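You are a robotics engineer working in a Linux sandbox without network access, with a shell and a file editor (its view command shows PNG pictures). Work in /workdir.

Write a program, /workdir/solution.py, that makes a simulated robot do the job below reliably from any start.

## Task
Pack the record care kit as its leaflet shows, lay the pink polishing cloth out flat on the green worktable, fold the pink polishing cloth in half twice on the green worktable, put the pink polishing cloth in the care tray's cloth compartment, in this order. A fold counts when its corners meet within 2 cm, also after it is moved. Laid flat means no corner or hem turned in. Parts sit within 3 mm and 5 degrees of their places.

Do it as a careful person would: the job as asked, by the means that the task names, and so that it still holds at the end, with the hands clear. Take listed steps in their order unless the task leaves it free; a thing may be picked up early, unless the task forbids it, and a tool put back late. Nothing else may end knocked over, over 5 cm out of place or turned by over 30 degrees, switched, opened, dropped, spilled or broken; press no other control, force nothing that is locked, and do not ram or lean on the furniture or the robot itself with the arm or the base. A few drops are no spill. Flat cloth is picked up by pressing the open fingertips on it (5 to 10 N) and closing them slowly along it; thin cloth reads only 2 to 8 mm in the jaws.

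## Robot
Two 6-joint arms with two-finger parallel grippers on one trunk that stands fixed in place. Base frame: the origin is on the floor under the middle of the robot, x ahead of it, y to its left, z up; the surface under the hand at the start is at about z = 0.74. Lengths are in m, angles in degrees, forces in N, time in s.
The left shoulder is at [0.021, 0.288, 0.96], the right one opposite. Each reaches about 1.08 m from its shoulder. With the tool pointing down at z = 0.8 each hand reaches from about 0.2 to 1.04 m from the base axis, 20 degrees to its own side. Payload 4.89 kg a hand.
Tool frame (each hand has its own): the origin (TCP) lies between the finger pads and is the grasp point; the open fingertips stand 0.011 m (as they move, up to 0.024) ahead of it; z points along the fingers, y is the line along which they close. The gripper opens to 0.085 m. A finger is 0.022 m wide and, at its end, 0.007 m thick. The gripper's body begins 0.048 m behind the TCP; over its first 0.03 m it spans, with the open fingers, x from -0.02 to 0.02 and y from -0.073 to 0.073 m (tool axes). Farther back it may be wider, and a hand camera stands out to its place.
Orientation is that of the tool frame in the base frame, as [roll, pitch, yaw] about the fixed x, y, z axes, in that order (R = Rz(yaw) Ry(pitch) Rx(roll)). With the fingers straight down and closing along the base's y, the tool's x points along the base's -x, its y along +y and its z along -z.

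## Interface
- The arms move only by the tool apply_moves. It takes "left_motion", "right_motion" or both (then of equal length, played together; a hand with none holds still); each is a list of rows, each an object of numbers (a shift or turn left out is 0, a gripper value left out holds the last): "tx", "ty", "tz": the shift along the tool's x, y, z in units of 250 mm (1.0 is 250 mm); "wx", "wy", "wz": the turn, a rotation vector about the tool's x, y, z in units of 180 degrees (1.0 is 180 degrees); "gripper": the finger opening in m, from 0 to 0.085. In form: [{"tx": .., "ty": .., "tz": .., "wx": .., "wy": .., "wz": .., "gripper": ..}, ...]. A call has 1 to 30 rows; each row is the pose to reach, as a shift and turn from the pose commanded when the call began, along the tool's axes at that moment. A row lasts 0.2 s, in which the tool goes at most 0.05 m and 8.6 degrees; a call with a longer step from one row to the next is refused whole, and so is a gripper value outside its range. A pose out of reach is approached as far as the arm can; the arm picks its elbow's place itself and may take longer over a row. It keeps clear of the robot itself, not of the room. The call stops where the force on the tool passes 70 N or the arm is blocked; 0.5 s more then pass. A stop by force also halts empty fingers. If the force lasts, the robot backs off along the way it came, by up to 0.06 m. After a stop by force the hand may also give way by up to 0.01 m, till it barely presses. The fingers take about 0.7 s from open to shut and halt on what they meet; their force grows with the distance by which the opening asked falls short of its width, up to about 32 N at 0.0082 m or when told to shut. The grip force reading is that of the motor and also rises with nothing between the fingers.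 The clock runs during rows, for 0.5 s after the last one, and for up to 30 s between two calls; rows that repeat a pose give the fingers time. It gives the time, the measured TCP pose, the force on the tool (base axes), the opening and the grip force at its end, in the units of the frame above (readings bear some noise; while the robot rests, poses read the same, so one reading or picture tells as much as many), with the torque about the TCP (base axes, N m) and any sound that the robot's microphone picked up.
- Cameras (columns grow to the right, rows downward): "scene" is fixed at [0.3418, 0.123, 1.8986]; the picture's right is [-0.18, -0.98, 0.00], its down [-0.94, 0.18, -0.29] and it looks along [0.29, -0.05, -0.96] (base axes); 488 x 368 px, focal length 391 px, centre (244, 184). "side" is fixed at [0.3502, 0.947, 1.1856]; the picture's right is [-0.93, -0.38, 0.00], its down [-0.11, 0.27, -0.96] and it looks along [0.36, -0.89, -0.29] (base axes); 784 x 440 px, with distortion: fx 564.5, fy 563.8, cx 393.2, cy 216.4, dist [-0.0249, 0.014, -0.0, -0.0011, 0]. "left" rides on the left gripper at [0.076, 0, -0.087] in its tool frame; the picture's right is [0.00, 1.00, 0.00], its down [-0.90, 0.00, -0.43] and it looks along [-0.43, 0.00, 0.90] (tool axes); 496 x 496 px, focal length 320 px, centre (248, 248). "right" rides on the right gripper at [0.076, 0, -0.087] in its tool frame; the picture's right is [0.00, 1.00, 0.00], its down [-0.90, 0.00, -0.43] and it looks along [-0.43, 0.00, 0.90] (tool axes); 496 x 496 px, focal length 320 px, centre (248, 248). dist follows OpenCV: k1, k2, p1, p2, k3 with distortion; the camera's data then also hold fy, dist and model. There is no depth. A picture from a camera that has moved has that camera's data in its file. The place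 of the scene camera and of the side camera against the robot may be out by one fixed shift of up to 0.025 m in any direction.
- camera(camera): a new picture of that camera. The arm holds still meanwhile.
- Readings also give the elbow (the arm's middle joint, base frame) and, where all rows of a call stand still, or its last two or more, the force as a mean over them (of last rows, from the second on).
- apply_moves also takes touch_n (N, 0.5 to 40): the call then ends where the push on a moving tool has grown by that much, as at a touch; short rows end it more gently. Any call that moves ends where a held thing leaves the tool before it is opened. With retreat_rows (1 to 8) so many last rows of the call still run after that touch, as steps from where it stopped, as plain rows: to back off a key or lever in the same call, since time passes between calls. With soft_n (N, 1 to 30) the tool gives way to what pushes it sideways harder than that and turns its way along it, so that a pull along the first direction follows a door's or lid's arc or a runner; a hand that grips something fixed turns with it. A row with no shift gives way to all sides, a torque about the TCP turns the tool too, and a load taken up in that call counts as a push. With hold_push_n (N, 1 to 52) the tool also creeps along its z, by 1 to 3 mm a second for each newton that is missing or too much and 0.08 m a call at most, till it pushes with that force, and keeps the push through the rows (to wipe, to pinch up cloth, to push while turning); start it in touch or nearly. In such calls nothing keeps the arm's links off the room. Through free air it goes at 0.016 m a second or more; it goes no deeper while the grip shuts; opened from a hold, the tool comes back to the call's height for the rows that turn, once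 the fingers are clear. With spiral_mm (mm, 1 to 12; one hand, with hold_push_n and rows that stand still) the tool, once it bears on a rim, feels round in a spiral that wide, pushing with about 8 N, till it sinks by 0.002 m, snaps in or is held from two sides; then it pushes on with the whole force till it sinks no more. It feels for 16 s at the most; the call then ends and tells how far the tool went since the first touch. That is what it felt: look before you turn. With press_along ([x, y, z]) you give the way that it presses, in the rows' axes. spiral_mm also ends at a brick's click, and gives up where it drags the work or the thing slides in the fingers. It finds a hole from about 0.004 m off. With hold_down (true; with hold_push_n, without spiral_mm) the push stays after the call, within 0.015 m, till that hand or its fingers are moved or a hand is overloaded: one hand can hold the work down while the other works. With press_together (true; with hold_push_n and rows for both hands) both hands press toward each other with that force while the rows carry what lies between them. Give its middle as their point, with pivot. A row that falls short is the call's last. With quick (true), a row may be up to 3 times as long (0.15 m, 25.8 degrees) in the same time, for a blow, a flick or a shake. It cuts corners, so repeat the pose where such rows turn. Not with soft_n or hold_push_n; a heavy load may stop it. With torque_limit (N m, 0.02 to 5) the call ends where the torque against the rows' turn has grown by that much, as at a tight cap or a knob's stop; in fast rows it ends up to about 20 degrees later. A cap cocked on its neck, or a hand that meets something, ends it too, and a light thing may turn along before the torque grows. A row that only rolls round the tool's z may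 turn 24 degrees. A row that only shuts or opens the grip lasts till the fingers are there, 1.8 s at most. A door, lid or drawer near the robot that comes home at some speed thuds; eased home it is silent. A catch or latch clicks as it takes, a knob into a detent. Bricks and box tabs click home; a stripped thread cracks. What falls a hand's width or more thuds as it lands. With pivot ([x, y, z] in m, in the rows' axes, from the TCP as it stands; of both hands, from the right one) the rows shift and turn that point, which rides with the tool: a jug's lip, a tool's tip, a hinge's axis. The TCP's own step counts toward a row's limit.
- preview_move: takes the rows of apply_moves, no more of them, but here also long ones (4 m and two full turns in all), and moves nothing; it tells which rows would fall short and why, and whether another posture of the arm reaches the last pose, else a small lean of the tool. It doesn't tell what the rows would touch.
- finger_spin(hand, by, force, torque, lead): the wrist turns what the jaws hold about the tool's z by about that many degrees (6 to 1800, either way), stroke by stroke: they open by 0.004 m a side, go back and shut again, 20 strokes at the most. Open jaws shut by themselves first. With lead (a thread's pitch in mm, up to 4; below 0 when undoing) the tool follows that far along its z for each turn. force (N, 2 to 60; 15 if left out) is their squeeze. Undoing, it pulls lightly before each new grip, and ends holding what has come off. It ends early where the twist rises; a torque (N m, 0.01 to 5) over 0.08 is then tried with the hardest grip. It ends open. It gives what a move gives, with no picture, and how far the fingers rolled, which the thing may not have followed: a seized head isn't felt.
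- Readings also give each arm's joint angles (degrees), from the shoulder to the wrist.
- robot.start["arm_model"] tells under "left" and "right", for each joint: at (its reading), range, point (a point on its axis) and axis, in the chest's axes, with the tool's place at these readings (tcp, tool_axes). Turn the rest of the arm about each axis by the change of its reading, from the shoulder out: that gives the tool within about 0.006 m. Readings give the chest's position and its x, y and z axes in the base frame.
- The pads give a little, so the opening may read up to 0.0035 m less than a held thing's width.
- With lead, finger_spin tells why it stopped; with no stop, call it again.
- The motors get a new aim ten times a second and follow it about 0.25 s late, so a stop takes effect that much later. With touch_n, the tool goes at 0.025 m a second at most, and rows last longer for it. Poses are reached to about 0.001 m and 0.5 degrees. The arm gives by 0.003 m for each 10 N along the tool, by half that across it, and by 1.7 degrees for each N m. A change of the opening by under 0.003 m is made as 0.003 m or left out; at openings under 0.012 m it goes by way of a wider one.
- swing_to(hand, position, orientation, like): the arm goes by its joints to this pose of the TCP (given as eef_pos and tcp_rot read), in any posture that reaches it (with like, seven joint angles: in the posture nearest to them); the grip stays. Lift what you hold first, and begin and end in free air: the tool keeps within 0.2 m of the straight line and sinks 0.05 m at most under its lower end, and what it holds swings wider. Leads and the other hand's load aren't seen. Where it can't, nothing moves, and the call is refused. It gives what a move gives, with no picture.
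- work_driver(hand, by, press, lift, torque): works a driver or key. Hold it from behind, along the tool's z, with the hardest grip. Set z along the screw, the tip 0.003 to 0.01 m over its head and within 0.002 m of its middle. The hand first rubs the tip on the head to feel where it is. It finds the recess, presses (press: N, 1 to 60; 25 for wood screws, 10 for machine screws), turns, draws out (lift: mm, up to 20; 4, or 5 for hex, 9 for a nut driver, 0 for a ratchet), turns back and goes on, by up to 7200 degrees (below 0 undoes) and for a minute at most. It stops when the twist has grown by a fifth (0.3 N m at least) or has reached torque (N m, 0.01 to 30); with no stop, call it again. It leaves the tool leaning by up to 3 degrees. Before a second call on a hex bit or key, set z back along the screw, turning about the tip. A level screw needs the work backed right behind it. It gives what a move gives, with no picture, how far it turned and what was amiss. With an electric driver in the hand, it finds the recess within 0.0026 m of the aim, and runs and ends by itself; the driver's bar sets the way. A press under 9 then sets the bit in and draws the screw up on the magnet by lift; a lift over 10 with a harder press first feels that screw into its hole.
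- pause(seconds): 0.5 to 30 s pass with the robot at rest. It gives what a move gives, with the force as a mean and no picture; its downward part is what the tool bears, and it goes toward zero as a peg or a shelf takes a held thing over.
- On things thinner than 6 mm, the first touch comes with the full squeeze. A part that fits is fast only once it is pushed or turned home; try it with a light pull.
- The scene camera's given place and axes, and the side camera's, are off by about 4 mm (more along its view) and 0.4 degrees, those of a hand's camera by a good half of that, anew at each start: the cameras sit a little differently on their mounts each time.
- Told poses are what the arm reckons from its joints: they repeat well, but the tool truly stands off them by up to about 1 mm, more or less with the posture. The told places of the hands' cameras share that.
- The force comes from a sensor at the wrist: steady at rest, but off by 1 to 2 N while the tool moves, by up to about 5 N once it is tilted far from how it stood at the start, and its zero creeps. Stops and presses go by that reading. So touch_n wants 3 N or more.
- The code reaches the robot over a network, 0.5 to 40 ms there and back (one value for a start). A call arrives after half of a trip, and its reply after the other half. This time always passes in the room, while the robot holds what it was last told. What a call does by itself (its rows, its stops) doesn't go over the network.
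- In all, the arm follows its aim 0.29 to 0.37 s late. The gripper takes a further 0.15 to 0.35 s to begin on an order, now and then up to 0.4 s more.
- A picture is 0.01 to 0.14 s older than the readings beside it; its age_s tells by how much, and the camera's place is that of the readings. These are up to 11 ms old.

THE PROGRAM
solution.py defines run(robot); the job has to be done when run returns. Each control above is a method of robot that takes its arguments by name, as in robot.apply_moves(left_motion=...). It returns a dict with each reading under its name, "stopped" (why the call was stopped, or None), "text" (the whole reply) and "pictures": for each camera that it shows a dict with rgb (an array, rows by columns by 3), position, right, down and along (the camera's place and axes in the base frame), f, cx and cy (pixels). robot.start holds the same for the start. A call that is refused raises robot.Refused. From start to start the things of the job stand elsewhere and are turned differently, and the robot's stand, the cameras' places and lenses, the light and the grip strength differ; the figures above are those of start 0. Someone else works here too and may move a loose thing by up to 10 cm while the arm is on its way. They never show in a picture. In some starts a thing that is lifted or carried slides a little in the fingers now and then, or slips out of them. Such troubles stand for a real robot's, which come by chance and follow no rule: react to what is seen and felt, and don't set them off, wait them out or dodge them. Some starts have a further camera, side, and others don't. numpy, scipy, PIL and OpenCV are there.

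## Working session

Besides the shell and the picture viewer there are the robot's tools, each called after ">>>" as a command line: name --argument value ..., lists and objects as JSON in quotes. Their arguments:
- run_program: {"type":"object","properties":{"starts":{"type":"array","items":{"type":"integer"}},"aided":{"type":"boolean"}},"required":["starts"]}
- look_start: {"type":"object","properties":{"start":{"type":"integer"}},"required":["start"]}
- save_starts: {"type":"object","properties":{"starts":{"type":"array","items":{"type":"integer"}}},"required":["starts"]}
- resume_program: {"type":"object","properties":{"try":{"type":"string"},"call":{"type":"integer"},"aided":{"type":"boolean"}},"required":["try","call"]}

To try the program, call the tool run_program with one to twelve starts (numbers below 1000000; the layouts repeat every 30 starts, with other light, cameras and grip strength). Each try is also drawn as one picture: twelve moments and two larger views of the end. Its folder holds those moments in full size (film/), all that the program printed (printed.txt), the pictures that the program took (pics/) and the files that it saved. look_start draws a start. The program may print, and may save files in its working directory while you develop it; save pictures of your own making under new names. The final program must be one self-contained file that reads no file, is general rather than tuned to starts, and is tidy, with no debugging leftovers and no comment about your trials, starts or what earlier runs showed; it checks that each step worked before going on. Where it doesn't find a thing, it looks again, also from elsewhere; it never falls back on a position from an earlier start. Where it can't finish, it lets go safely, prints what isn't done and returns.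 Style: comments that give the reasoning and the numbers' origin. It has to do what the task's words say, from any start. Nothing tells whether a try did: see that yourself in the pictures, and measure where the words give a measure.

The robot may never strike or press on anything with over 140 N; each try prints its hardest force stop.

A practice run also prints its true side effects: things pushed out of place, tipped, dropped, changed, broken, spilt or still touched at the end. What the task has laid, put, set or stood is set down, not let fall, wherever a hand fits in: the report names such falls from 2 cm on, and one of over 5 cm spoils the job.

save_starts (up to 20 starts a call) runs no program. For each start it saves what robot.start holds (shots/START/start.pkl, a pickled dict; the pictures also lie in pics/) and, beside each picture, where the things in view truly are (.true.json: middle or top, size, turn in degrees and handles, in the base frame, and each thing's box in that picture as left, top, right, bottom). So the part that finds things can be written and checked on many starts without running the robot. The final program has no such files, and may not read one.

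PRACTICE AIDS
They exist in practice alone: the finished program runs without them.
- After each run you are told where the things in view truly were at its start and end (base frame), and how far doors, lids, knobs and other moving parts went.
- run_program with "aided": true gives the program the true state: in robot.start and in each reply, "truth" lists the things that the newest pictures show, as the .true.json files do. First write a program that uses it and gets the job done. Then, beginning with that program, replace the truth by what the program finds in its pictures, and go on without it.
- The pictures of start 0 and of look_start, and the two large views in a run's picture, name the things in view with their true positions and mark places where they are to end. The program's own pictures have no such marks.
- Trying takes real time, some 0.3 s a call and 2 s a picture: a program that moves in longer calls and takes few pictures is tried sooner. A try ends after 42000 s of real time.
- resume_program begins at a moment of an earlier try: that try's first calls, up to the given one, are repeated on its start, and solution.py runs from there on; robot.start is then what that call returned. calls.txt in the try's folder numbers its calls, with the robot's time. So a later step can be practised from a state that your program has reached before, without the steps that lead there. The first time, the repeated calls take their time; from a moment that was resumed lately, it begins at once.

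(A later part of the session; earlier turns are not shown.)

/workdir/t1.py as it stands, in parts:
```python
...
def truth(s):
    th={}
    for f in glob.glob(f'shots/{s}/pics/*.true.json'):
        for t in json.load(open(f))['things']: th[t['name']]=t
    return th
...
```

```bash
cd /workdir; ls -R runs/004_start0 | head -60; cat runs/004_start0/calls.txt; cat > dev/mont.py <<'E'
import sys,cv2,numpy as np
# mont.py out cols scale files...
out,cols,sc=sys.argv[1],int(sys.argv[2]),float(sys.argv[3])
ims=[cv2.imread(f) for f in sys.argv[4:]]
ims=[cv2.resize(i,None,fx=sc,fy=sc,interpolation=cv2.INTER_CUBIC if sc>1 else cv2.INTER_AREA) for i in ims]
H=max(i.shape[0] for i in ims);W=max(i.shape[1] for i in ims)
t=[]
for i,f in zip(ims,sys.argv[4:]):
    c=np.zeros((H,W,3),np.uint8);c[:i.shape[0],:i.shape[1]]=i
    cv2.putText(c,'/'.join(f.split('/')[-3::2])[-34:-4] if '/' in f else f,(3,12),0,0.42,(0,255,255),1);t.append(c)
while len(t)%cols:t.append(t[0]*0)
cv2.imwrite(out,np.vstack([np.hstack(t[r:r+cols]) for r in range(0,len(t),cols)]))
E
python3 dev/mont.py pics/a.png 2 2 $(ls runs/004_start0/pics/*left.png | tail -4);python3 dev/mont.py pics/b.png 2 2 $(ls runs/004_start0/pics/*right.png | tail -4)
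```

```text
runs/004_start0:
calls.txt
cloth.pkl
film
film.png
leaf1.pkl
leaf2.pkl
leaf3.pkl
parts1.pkl
parts2.pkl
pics
printed.txt
solution.py
tray1.pkl
tray2.pkl

runs/004_start0/film:
00_0s.png
01_0s.png
02_6s.png
03_6s.png
04_6s.png
05_6s.png
06_9s.png
07_9s.png
08_9s.png
09_9s.png
10_9s.png
11_9s.png

runs/004_start0/pics:
000_left.json
000_left.png
000_right.json
000_right.png
000_scene.json
000_scene.png
000_side.json
000_side.png
002_left.json
002_left.png
003_right.json
003_right.png
005_left.json
005_left.png
006_right.json
006_right.png
009_left.json
009_left.png
010_right.json
010_right.png
012_left.json
012_left.png
013_right.json
013_right.png
014_scene.json
014_scene.png
015_side.json
015_side.png
1 2.7 s apply_moves
2 2.7 s camera
3 2.8 s camera
4 4.4 s apply_moves
5 4.4 s camera
6 4.5 s camera
7 6.0 s apply_moves
8 6.0 s camera
9 6.1 s camera
10 8.9 s apply_moves
11 8.9 s camera
12 9.0 s camera
13 9.1 s camera
14 9.1 s camera
```

View /workdir/pics/a.png

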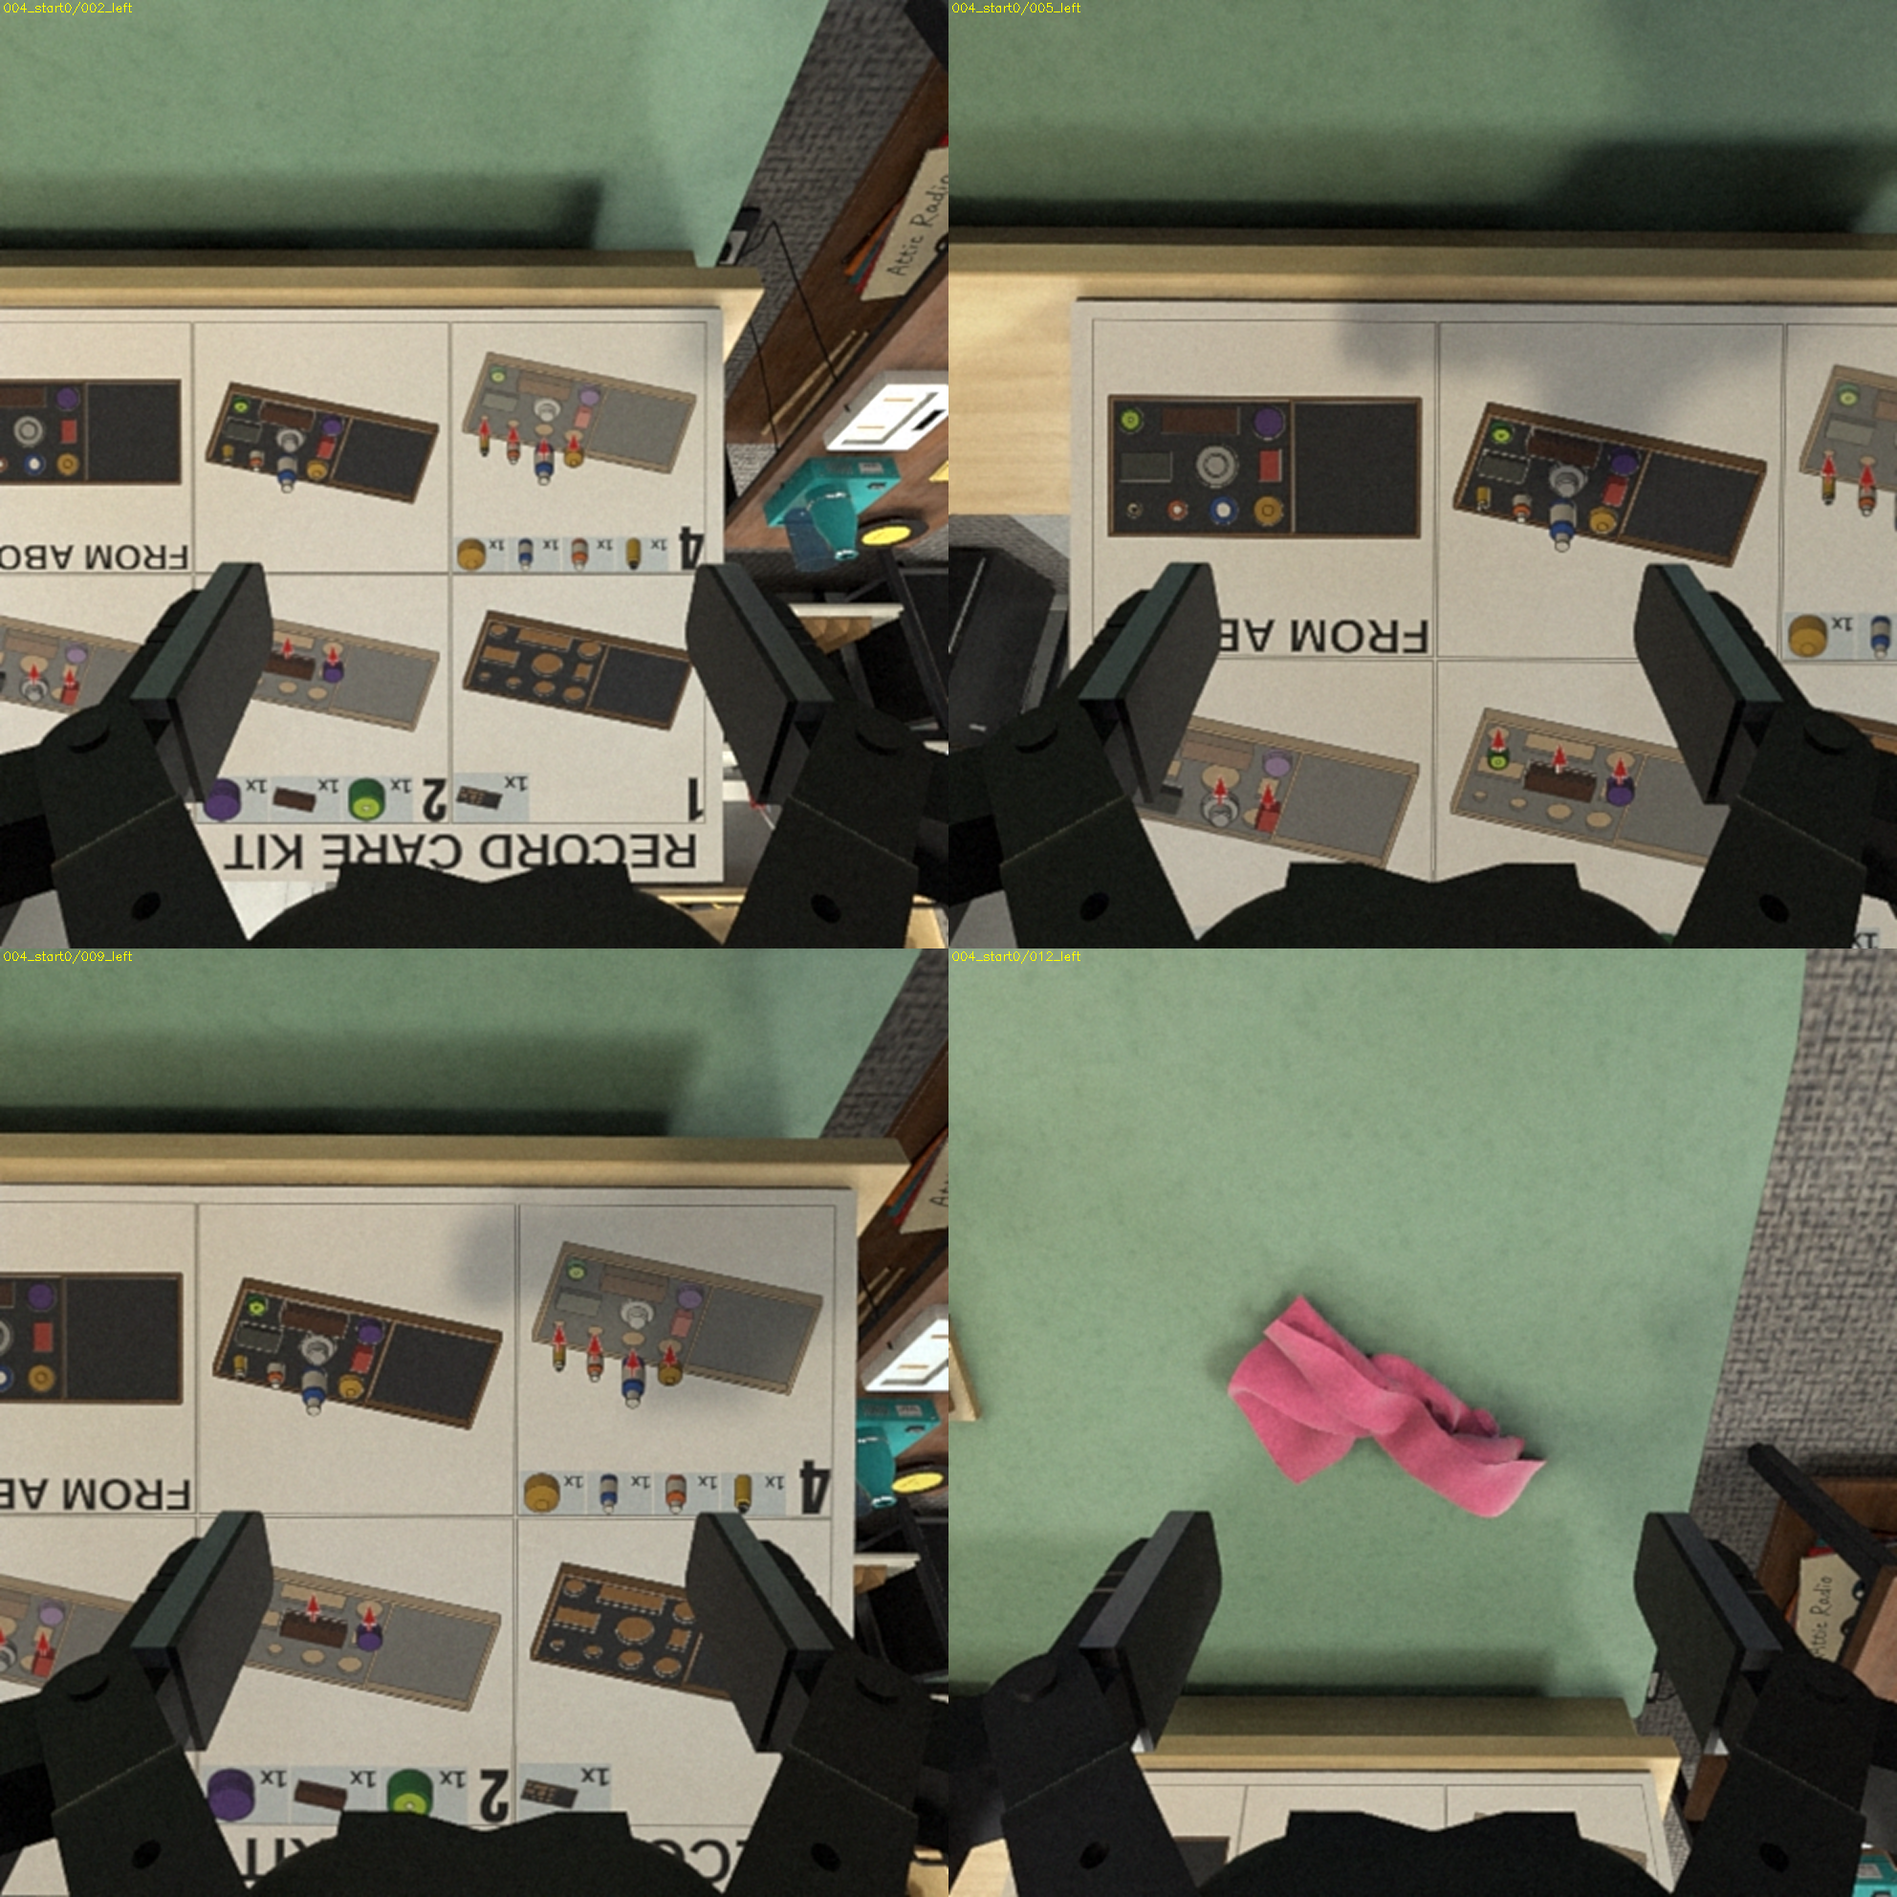

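View /workdir/pics/b.png

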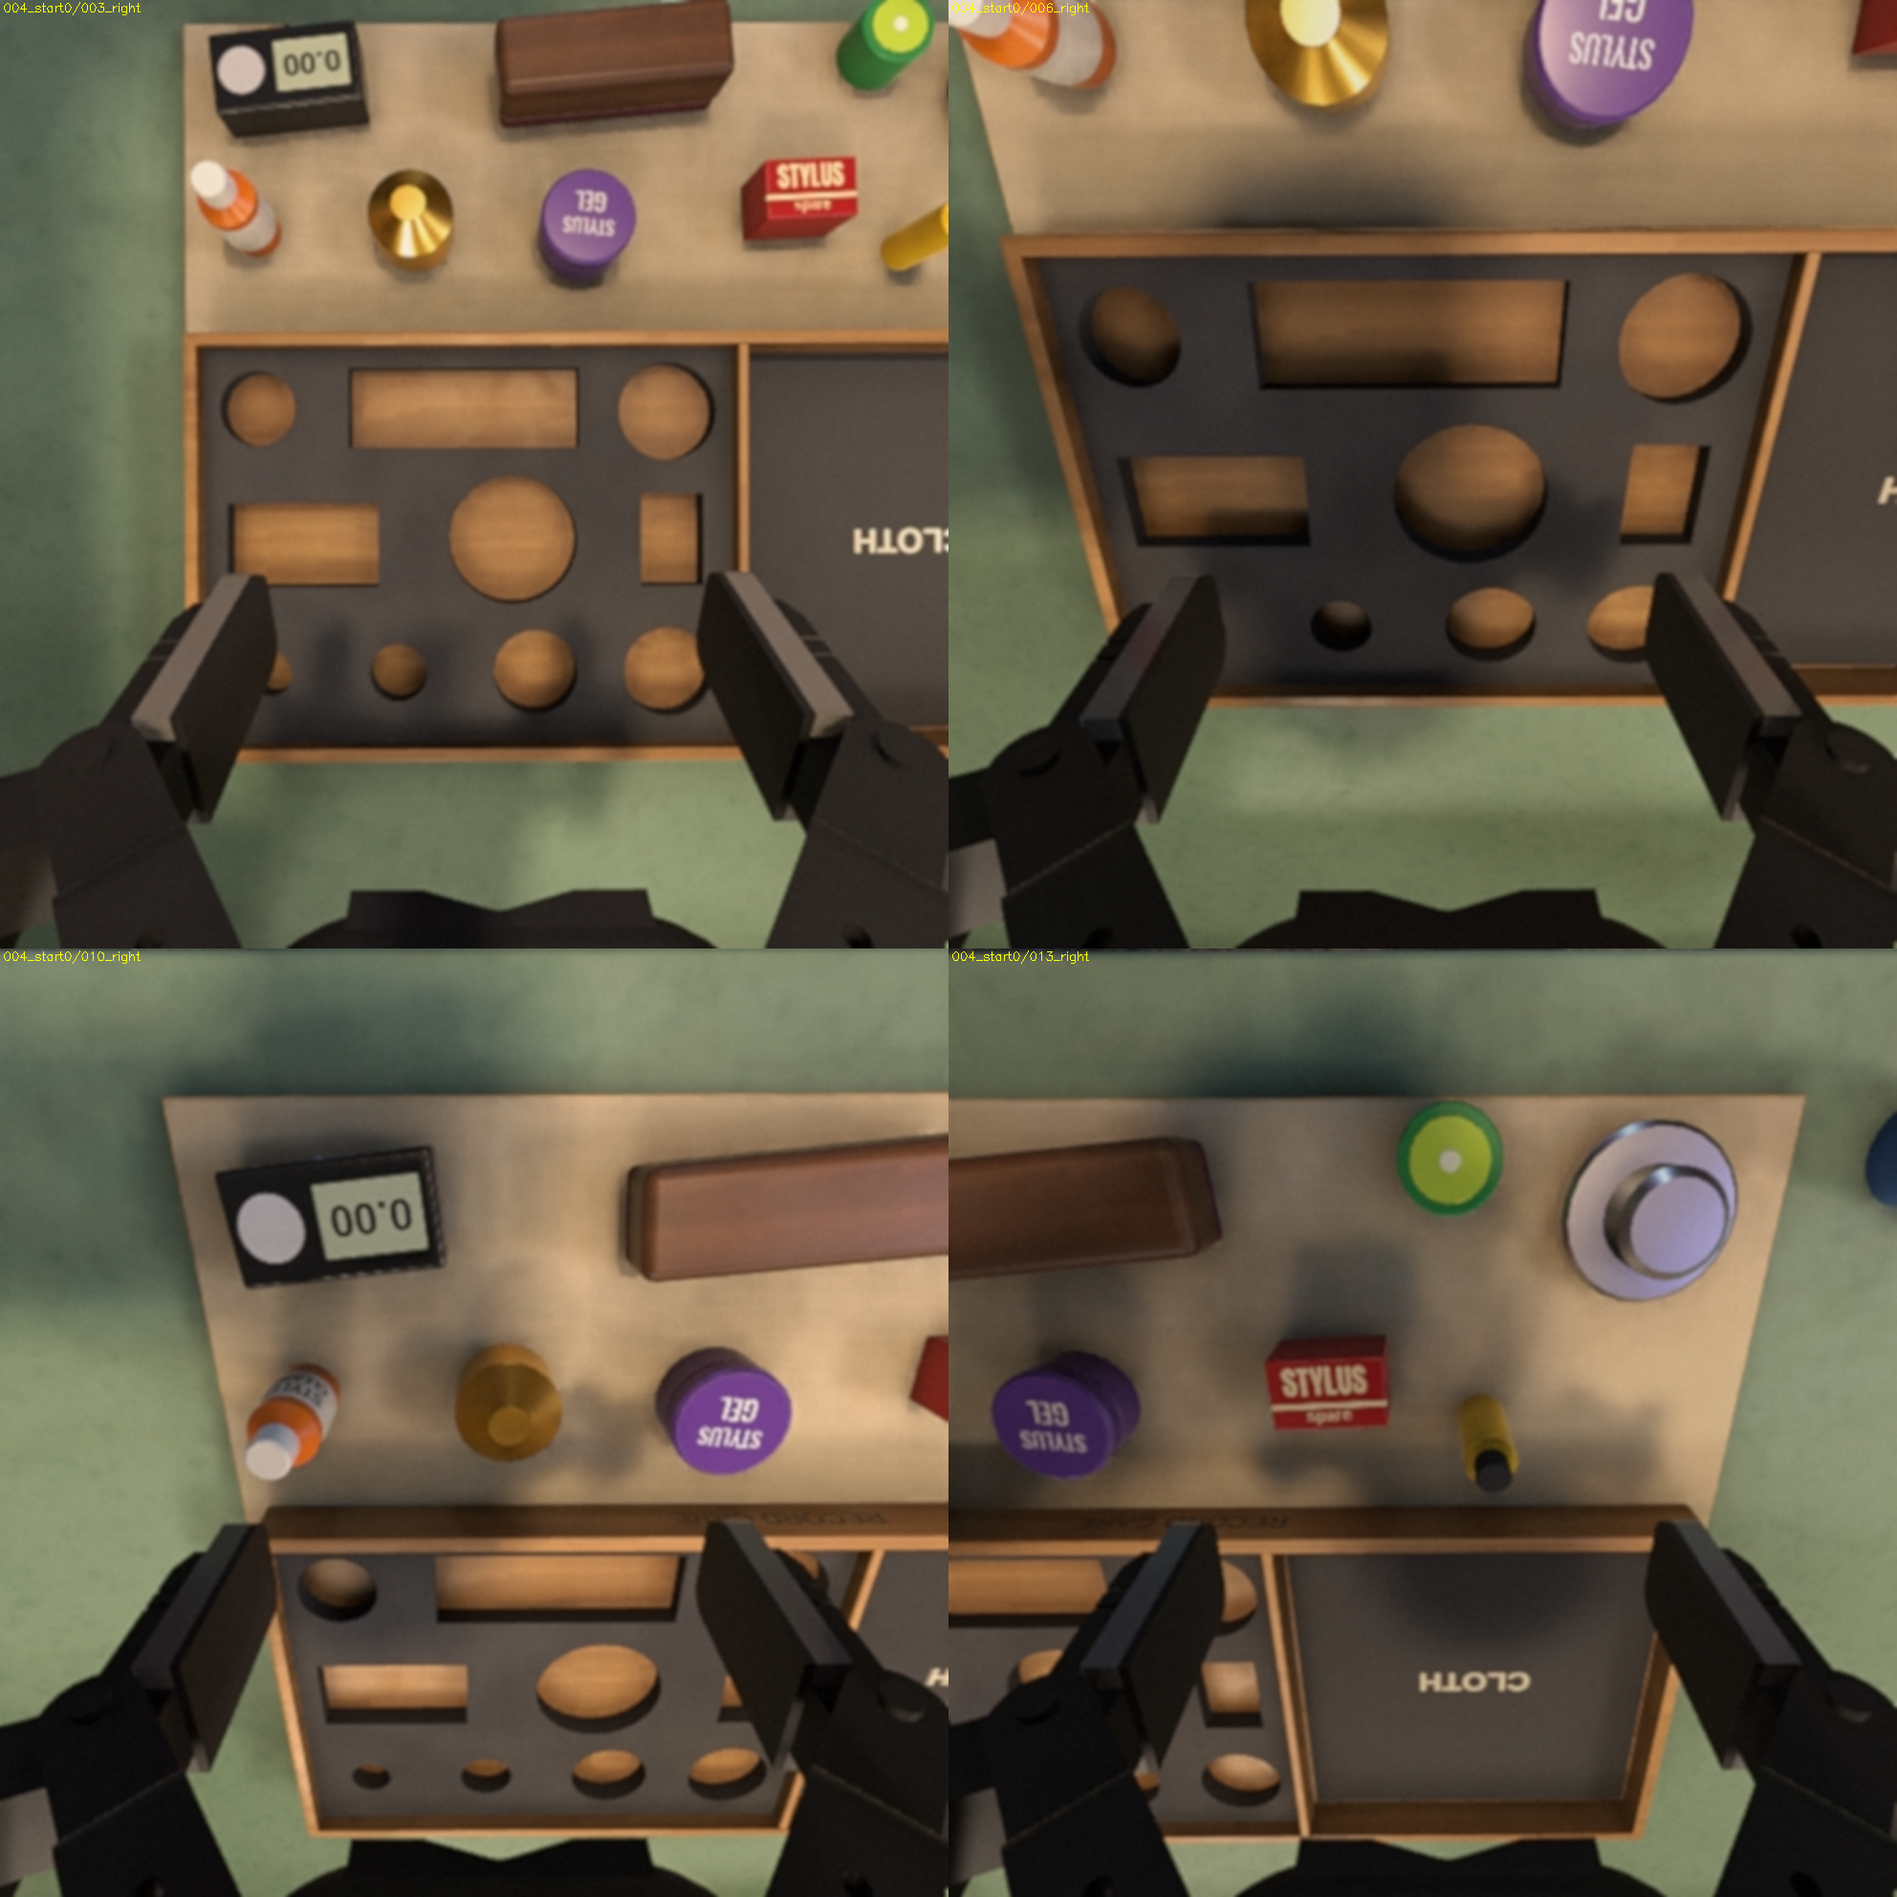

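```bash
cd /workdir; cat > dev/base1.py <<'E'
import time, pickle
import numpy as np, cv2
from scipy.spatial.transform import Rotation as Rot
np.set_printoptions(precision=4, suppress=True, linewidth=200)
def rpy(a): return Rot.from_euler('xyz', a, degrees=True).as_matrix()
def Rz(d): return Rot.from_euler('z', d, degrees=True).as_matrix()
def Ry(d): return Rot.from_euler('y', d, degrees=True).as_matrix()
def Rx(d): return Rot.from_euler('x', d, degrees=True).as_matrix()
DOWN = np.diag([-1., 1., -1.])
TZ=0.74
def tip(g):
    return 0.024-0.05715*(np.cos(np.radians(5.3))-np.sqrt(1-((g/2-0.0053)/0.05715)**2))
class Bot:
    def __init__(s, robot):
        s.r = robot; s.last = robot.start; s.truth={}
        if 'left_eef_pos' not in s.last: s.last=robot.pause(seconds=0.5)
        s.cmd={h:s.pose(h) for h in('left','right')}; s.note(robot.start); s.n=0
    def note(s,r):
        for t in r.get('truth',[]) or []: s.truth[t['name']]=t
    def pose(s, h):
        return np.array(s.last[h+'_eef_pos']), rpy(s.last[h+'_tcp_rot'])
    def play(s, tracks, **kw):
        # tracks: hand -> list of (p,R,grip)
        n=max(len(t) for t in tracks.values())
        tracks={h:list(t)+[t[-1]]*(n-len(t)) for h,t in tracks.items()}
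        for i0 in range(0,n,30):
            args={}
            for h,t in tracks.items():
                p0,R0=s.cmd[h]; rows=[]
                for p,R,g in t[i0:i0+30]:
                    d=R0.T@(np.array(p)-p0)/.25; w=Rot.from_matrix(R0.T@R).as_rotvec()/np.pi
                    row=dict(tx=d[0],ty=d[1],tz=d[2],wx=w[0],wy=w[1],wz=w[2])
                    if g is not None: row['gripper']=g
                    rows.append({k:float(v) for k,v in row.items()})
                args[h+'_motion']=rows
            t0=time.time()
            s.last=r=s.r.apply_moves(**args,**kw)
            for h,t in tracks.items():
                p,R,g=t[i0:i0+30][-1]
                m=s.pose(h)
                if r['stopped'] or 'hold_push_n' in kw or np.linalg.norm(m[0]-p)>0.008: s.cmd[h]=(m[0],R if np.linalg.norm(Rot.from_matrix(R.T@m[1]).as_rotvec())<0.02 else m[1])
                else: s.cmd[h]=(np.array(p,float),R)
            print(' mv',len(rows),kw,'real %.1f'%(time.time()-t0),'t',r['time'],r['stopped'],[(h[0],r[h+'_eef_pos'],r[h+'_tcp_rot'],r[h+'_ft_force'],r[h+'_finger_gap'],r[h+'_grip_force']) for h in tracks], [l for l in r['text'].split('\n') if not l.startswith(('time','left','right','chest'))])
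            if r['stopped']: break
        return s.last
    def line(s,a,b,n,g=None):
        rv=Rot.from_matrix(a[1].T@b[1]).as_rotvec()
        return [(a[0]+(np.array(b[0])-a[0])*i/n, a[1]@Rot.from_rotvec(rv*i/n).as_matrix(), g) for i in range(1,n+1)]
    def go(s, step=0.045, grip=None, turn=8., **kw):
        hands={h:kw.pop(h) for h in('left','right') if h in kw}
        tg={h:(s.cmd[h][0] if p is None else np.array(p,float), s.cmd[h][1] if R is None else R) for h,(p,R) in hands.items()}
        n=max(max(np.linalg.norm(tg[h][0]-s.cmd[h][0])/step, np.degrees(Rot.from_matrix(s.cmd[h][1].T@tg[h][1]).magnitude())/turn) for h in tg)
        n=max(1,int(np.ceil(n)))
        return s.play({h:s.line(s.cmd[h],tg[h],n,grip) for h in tg},**kw)
    def grip(s,h,g,n=1):
        return s.play({h:[(*s.cmd[h],g)]*n})
    def pic(s, cam, name=None):
        r = s.r.camera(camera=cam); s.note(r)
        if name: pickle.dump(r, open(name+'.pkl','wb'))
        return r['pictures'][cam]
    def cloth(s,cam='side'):
        s.pic(cam); t=s.truth['pink polishing cloth']; print('CLOTH',{k:v for k,v in t.items() if k not in('name','box')}); return np.array(t['own_corners'])
    def pinch(s,h,xy,R,g=0.04,f=7,n=10):
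        s.go(**{h:([xy[0],xy[1],TZ+0.08],R)},grip=g)
        s.go(**{h:([xy[0],xy[1],TZ+tip(g)+0.008],R)})
        s.go(**{h:([xy[0],xy[1],TZ+tip(g)-0.006],R)},step=0.004,touch_n=3)
        s.play({h:[(*s.cmd[h],g)]*3+[(*s.cmd[h],g*(1-(i+1)/n)) for i in range(n)]+[(*s.cmd[h],0)]*3},hold_push_n=f)
E
cat > dev/e2.py <<'E'
def run(robot):
    b = Bot(robot)
    C=b.cloth()
    p=C[0]+np.array([0,-0.012,0])
    b.go(right=([0.62,0.0,1.0],Rz(90)@Ry(-50)@DOWN),left=([p[0],p[1],0.95],DOWN))
    b.pinch('left',p,DOWN,0.04)
    b.cloth(); b.pic('left')
    b.go(left=([p[0],p[1],0.86],DOWN),step=0.02)
    b.cloth(); b.pic('left')
    b.go(left=([0.72,0.32,1.17],DOWN),step=0.03)
    b.cloth(); b.pic('left'); b.pic('right'); b.pic('scene')
    b.r.pause(seconds=2)
    b.cloth()
    b.go(left=([0.85,0.32,1.17],DOWN),step=0.03)
    b.go(left=([0.85,0.32,1.08],DOWN),step=0.03)
    b.go(left=([0.52,0.32,0.79],DOWN),step=0.03)
    b.cloth()
    b.grip('left',0.05)
    b.go(left=([0.62,0.32,1.0],DOWN))
    b.cloth(); b.pic('left'); b.pic('scene')
E
cat dev/base1.py dev/e2.py > solution.py
```

```text
(no output)
```

>>> run_program --starts '[0]' --aided true

```text
start 0: the program ran to its end; ended at 35 s after 27 calls; force stops 0; side effects: none; picture: runs/005_start0/film.png
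truly, at the start (base frame, m): record care tray middle [0.677, -0.2, 0.761], turned -90.0 degrees; blue cleaner bottle middle [0.448, 0.067, 0.788], turned -36.0 degrees; orange cleaner bottle middle [0.53, -0.385, 0.776], turned -93.0 degrees; yellow stylus brush middle [0.54, -0.08, 0.774], turned -18.0 degrees; silver record weight middle [0.465, -0.03, 0.768], turned -87.0 degrees; black stylus scale middle [0.465, -0.365, 0.76], turned -84.0 degrees; walnut record brush middle [0.462, -0.221, 0.765], turned -85.0 degrees; green bubble level middle [0.448, -0.094, 0.76], turned -167.0 degrees; brass spindle adapter middle [0.53, -0.31, 0.765], turned -88.0 degrees; red stylus box middle [0.521, -0.135, 0.762], turned 92.0 degrees; purple stylus gel pot middle [0.533, -0.232, 0.762], turned -95.0 degrees; pink polishing cloth middle [0.774, 0.306, 0.758], its own corners [[0.811, 0.411, 0.741], [0.788, 0.335, 0.741], [0.833, 0.23, 0.741], [0.701, 0.235, 0.772]], 26% lying open; green worktable top [0.72, -0.18, 0.74], turned -90.0 degrees; care tray's cloth compartment top [0.677, -0.079, 0.755], turned -90.0 degrees; beige work board middle [0.605, -0.2, 0.744], turned -90.0 degrees
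truly, at the end (base frame, m): record care tray middle [0.677, -0.2, 0.761], turned -90.0 degrees; blue cleaner bottle middle [0.448, 0.067, 0.788], turned -36.0 degrees; orange cleaner bottle middle [0.53, -0.385, 0.776], turned -93.0 degrees; yellow stylus brush middle [0.54, -0.08, 0.774], turned -18.0 degrees; silver record weight middle [0.465, -0.03, 0.768], turned -87.0 degrees; black stylus scale middle [0.465, -0.365, 0.76], turned -84.0 degrees; walnut record brush middle [0.462, -0.221, 0.765], turned -85.0 degrees; green bubble level middle [0.448, -0.094, 0.76], turned -167.0 degrees; brass spindle adapter middle [0.53, -0.31, 0.765], turned -88.0 degrees; red stylus box middle [0.521, -0.135, 0.762], turned 92.0 degrees; purple stylus gel pot middle [0.533, -0.232, 0.762], turned -95.0 degrees; pink polishing cloth middle [0.684, 0.31, 0.746], its own corners [[0.51, 0.308, 0.768], [0.739, 0.252, 0.753], [0.849, 0.265, 0.741], [0.678, 0.35, 0.741]], 42% lying open; green worktable top [0.72, -0.18, 0.74], turned -90.0 degrees; care tray's cloth compartment top [0.677, -0.079, 0.755], turned -90.0 degrees; beige work board middle [0.605, -0.2, 0.744], turned -90.0 degrees
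, 0.242, 0.755], [0.762, 0.194, 0.746], [0.845, 0.403, 0.755], [0.807, 0.407, 0.74]], 'top_z': 0.779, 'own_corners': [[0.822, 0.399, 0.761], [0.782, 0.337, 0.741], [0.834, 0.229, 0.741], [0.705, 0.235, 0.768]], 'lies_open': 0.25}
 mv 5 {} real 18.3 t 18.5 None [('l', [0.8106, 0.3994, 0.8563], [-180.0, 0.0, -179.8], [0.7, -0.3, -0.1], 0.0022, 6.7)] []
CLOTH {'centre': [0.782, 0.317, 0.765], 'corners': [[0.698, 0.254, 0.753], [0.759, 0.201, 0.745], [0.844, 0.407, 0.805], [0.83, 0.411, 0.829]], 'top_z': 0.849, 'own_corners': [[0.821, 0.4, 0.849], [0.794, 0.348, 0.741], [0.835, 0.228, 0.741], [0.703, 0.246, 0.766]], 'lies_open': 0.24}
 mv 12 {} real 28.4 t 21.7 None [('l', [0.7193, 0.3201, 1.1663], [-180.0, 0.1, -179.8], [0.3, 0.0, -0.5], 0.0022, 7.0)] []
CLOTH {'centre': [0.737, 0.315, 0.986], 'corners': [[0.711, 0.379, 0.93], [0.727, 0.251, 0.896], [0.753, 0.249, 0.879], [0.758, 0.354, 0.911]], 'top_z': 1.159, 'own_corners': [[0.73, 0.32, 1.159], [0.767, 0.272, 0.934], [0.757, 0.299, 0.821], [0.711, 0.379, 0.93]], 'lies_open': 0.11}
CLOTH {'centre': [0.738, 0.316, 0.985], 'corners': [[0.71, 0.381, 0.93], [0.729, 0.253, 0.895], [0.775, 0.275, 0.934], [0.756, 0.354, 0.911]], 'top_z': 1.159, 'own_corners': [[0.73, 0.32, 1.159], [0.775, 0.275, 0.934], [0.758, 0.302, 0.82], [0.71, 0.381, 0.93]], 'lies_open': 0.11}
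 mv 5 {} real 15.2 t 26.4 None [('l', [0.8488, 0.3203, 1.1659], [-179.9, 0.1, -179.8], [0.0, 0.1, -0.3], 0.0022, 6.8)] []
 mv 3 {} real 12.5 t 27.7 None [('l', [0.8494, 0.3201, 1.0771], [-179.9, 0.0, -179.8], [0.7, 0.2, 0.5], 0.0022, 6.8)] []
 mv 15 {} real 32.9 t 31.4 None [('l', [0.5199, 0.321, 0.7867], [-179.9, 0.1, -179.8], [0.5, 0.4, 0.6], 0.0022, 7.1)] []
CLOTH {'centre': [0.684, 0.31, 0.746], 'corners': [[0.512, 0.321, 0.762], [0.81, 0.24, 0.751], [0.849, 0.265, 0.741], [0.512, 0.321, 0.762]], 'top_z': 0.779, 'own_corners': [[0.531, 0.321, 0.779], [0.738, 0.252, 0.753], [0.849, 0.265, 0.741], [0.678, 0.35, 0.741]], 'lies_open': 0.42}
 mv 1 {} real 10.5 t 33.0 None [('l', [0.5199, 0.321, 0.7868], [-179.9, 0.0, -179.8], [0.8, 0.4, 0.7], 0.05, 0.2)] []
 mv 6 {} real 5.8 t 34.9 None [('l', [0.6194, 0.3207, 0.9965], [-180.0, 0.0, -179.8], [0.3, 0.0, -0.2], 0.05, 0.0)] []
CLOTH {'centre': [0.684, 0.31, 0.746], 'corners': [[0.51, 0.308, 0.768], [0.836, 0.256, 0.745], [0.849, 0.265, 0.741], [0.509, 0.316, 0.755]], 'top_z': 0.771, 'own_corners': [[0.51, 0.308, 0.768], [0.739, 0.252, 0.753], [0.849, 0.265, 0.741], [0.678, 0.35, 0.741]], 'lies_open': 0.42}
```

```bash
cd /workdir; head -12 runs/005_start0/printed.txt | cut -c1-330; ls runs/005_start0/pics | grep png | tr '\n' ' '; python3 dev/mont.py pics/a.png 3 0.8 $(ls runs/005_start0/pics/*.png | tail -n +6 | grep -v scene)
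```

```text
CLOTH {'centre': [0.774, 0.306, 0.758], 'corners': [[0.692, 0.246, 0.753], [0.762, 0.194, 0.747], [0.841, 0.379, 0.745], [0.811, 0.411, 0.741]], 'top_z': 0.793, 'own_corners': [[0.811, 0.411, 0.741], [0.788, 0.335, 0.741], [0.833, 0.23, 0.741], [0.701, 0.235, 0.772]], 'lies_open': 0.26}
 mv 13 {} real 11.2 t 3.4 None [('l', [0.8108, 0.399, 0.95], [-179.8, -0.1, 180.0], [-0.3, 0.1, -0.6], 0.0853, 0.1), ('r', [0.62, 0.0003, 0.9999], [179.6, 50.0, -90.3], [-1.3, 2.1, 1.6], 0.0853, 0.1)] []
 mv 3 {} real 4.9 t 5.4 None [('l', [0.8111, 0.3991, 0.8202], [-179.8, -0.2, -180.0], [-0.1, 0.7, 0.8], 0.0407, 0.1)] []
 mv 2 {} real 7.6 t 6.5 None [('l', [0.8113, 0.3993, 0.7712], [-179.8, -0.2, -180.0], [-0.2, 0.4, 2.4], 0.0407, 0.1)] []
 mv 4 {'touch_n': 3} real 14.0 t 7.8 stopped in row 4 (left hand): the force on the tool changed by as much as was asked; the commanded pose now lies on the row's line, as far along as the tool got [('l', [0.8113, 0.3991, 0.7672], [-179.7, -0.2, -180.0], [0.4, 0.6, 2.2], 0.0407, 0.5)] ["stopped in row 4 (left hand): the force on
 mv 16 {'hold_push_n': 7} real 135.7 t 16.6 None [('l', [0.8113, 0.3986, 0.7683], [-179.8, 0.1, -179.8], [-0.2, -1.7, 6.8], 0.0022, 7.5)] []
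CLOTH {'centre': [0.776, 0.311, 0.753], 'corners': [[0.698, 0.242, 0.755], [0.762, 0.194, 0.746], [0.845, 0.403, 0.755], [0.807, 0.407, 0.74]], 'top_z': 0.779, 'own_corners': [[0.822, 0.399, 0.761], [0.782, 0.337, 0.741], [0.834, 0.229, 0.741], [0.705, 0.235, 0.768]], 'lies_open': 0.25}
 mv 5 {} real 18.3 t 18.5 None [('l', [0.8106, 0.3994, 0.8563], [-180.0, 0.0, -179.8], [0.7, -0.3, -0.1], 0.0022, 6.7)] []
CLOTH {'centre': [0.782, 0.317, 0.765], 'corners': [[0.698, 0.254, 0.753], [0.759, 0.201, 0.745], [0.844, 0.407, 0.805], [0.83, 0.411, 0.829]], 'top_z': 0.849, 'own_corners': [[0.821, 0.4, 0.849], [0.794, 0.348, 0.741], [0.835, 0.228, 0.741], [0.703, 0.246, 0.766]], 'lies_open': 0.24}
 mv 12 {} real 28.4 t 21.7 None [('l', [0.7193, 0.3201, 1.1663], [-180.0, 0.1, -179.8], [0.3, 0.0, -0.5], 0.0022, 7.0)] []
CLOTH {'centre': [0.737, 0.315, 0.986], 'corners': [[0.711, 0.379, 0.93], [0.727, 0.251, 0.896], [0.753, 0.249, 0.879], [0.758, 0.354, 0.911]], 'top_z': 1.159, 'own_corners': [[0.73, 0.32, 1.159], [0.767, 0.272, 0.934], [0.757, 0.299, 0.821], [0.711, 0.379, 0.93]], 'lies_open': 0.11}
CLOTH {'centre': [0.738, 0.316, 0.985], 'corners': [[0.71, 0.381, 0.93], [0.729, 0.253, 0.895], [0.775, 0.275, 0.934], [0.756, 0.354, 0.911]], 'top_z': 1.159, 'own_corners': [[0.73, 0.32, 1.159], [0.775, 0.275, 0.934], [0.758, 0.302, 0.82], [0.71, 0.381, 0.93]], 'lies_open': 0.11}
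000_left.png 000_right.png 000_scene.png 000_side.png 001_side.png 009_side.png 010_left.png 012_side.png 013_left.png 016_side.png 017_left.png 018_right.png 019_scene.png 021_side.png 026_side.png 030_side.png 031_left.png 032_scene.png 
```

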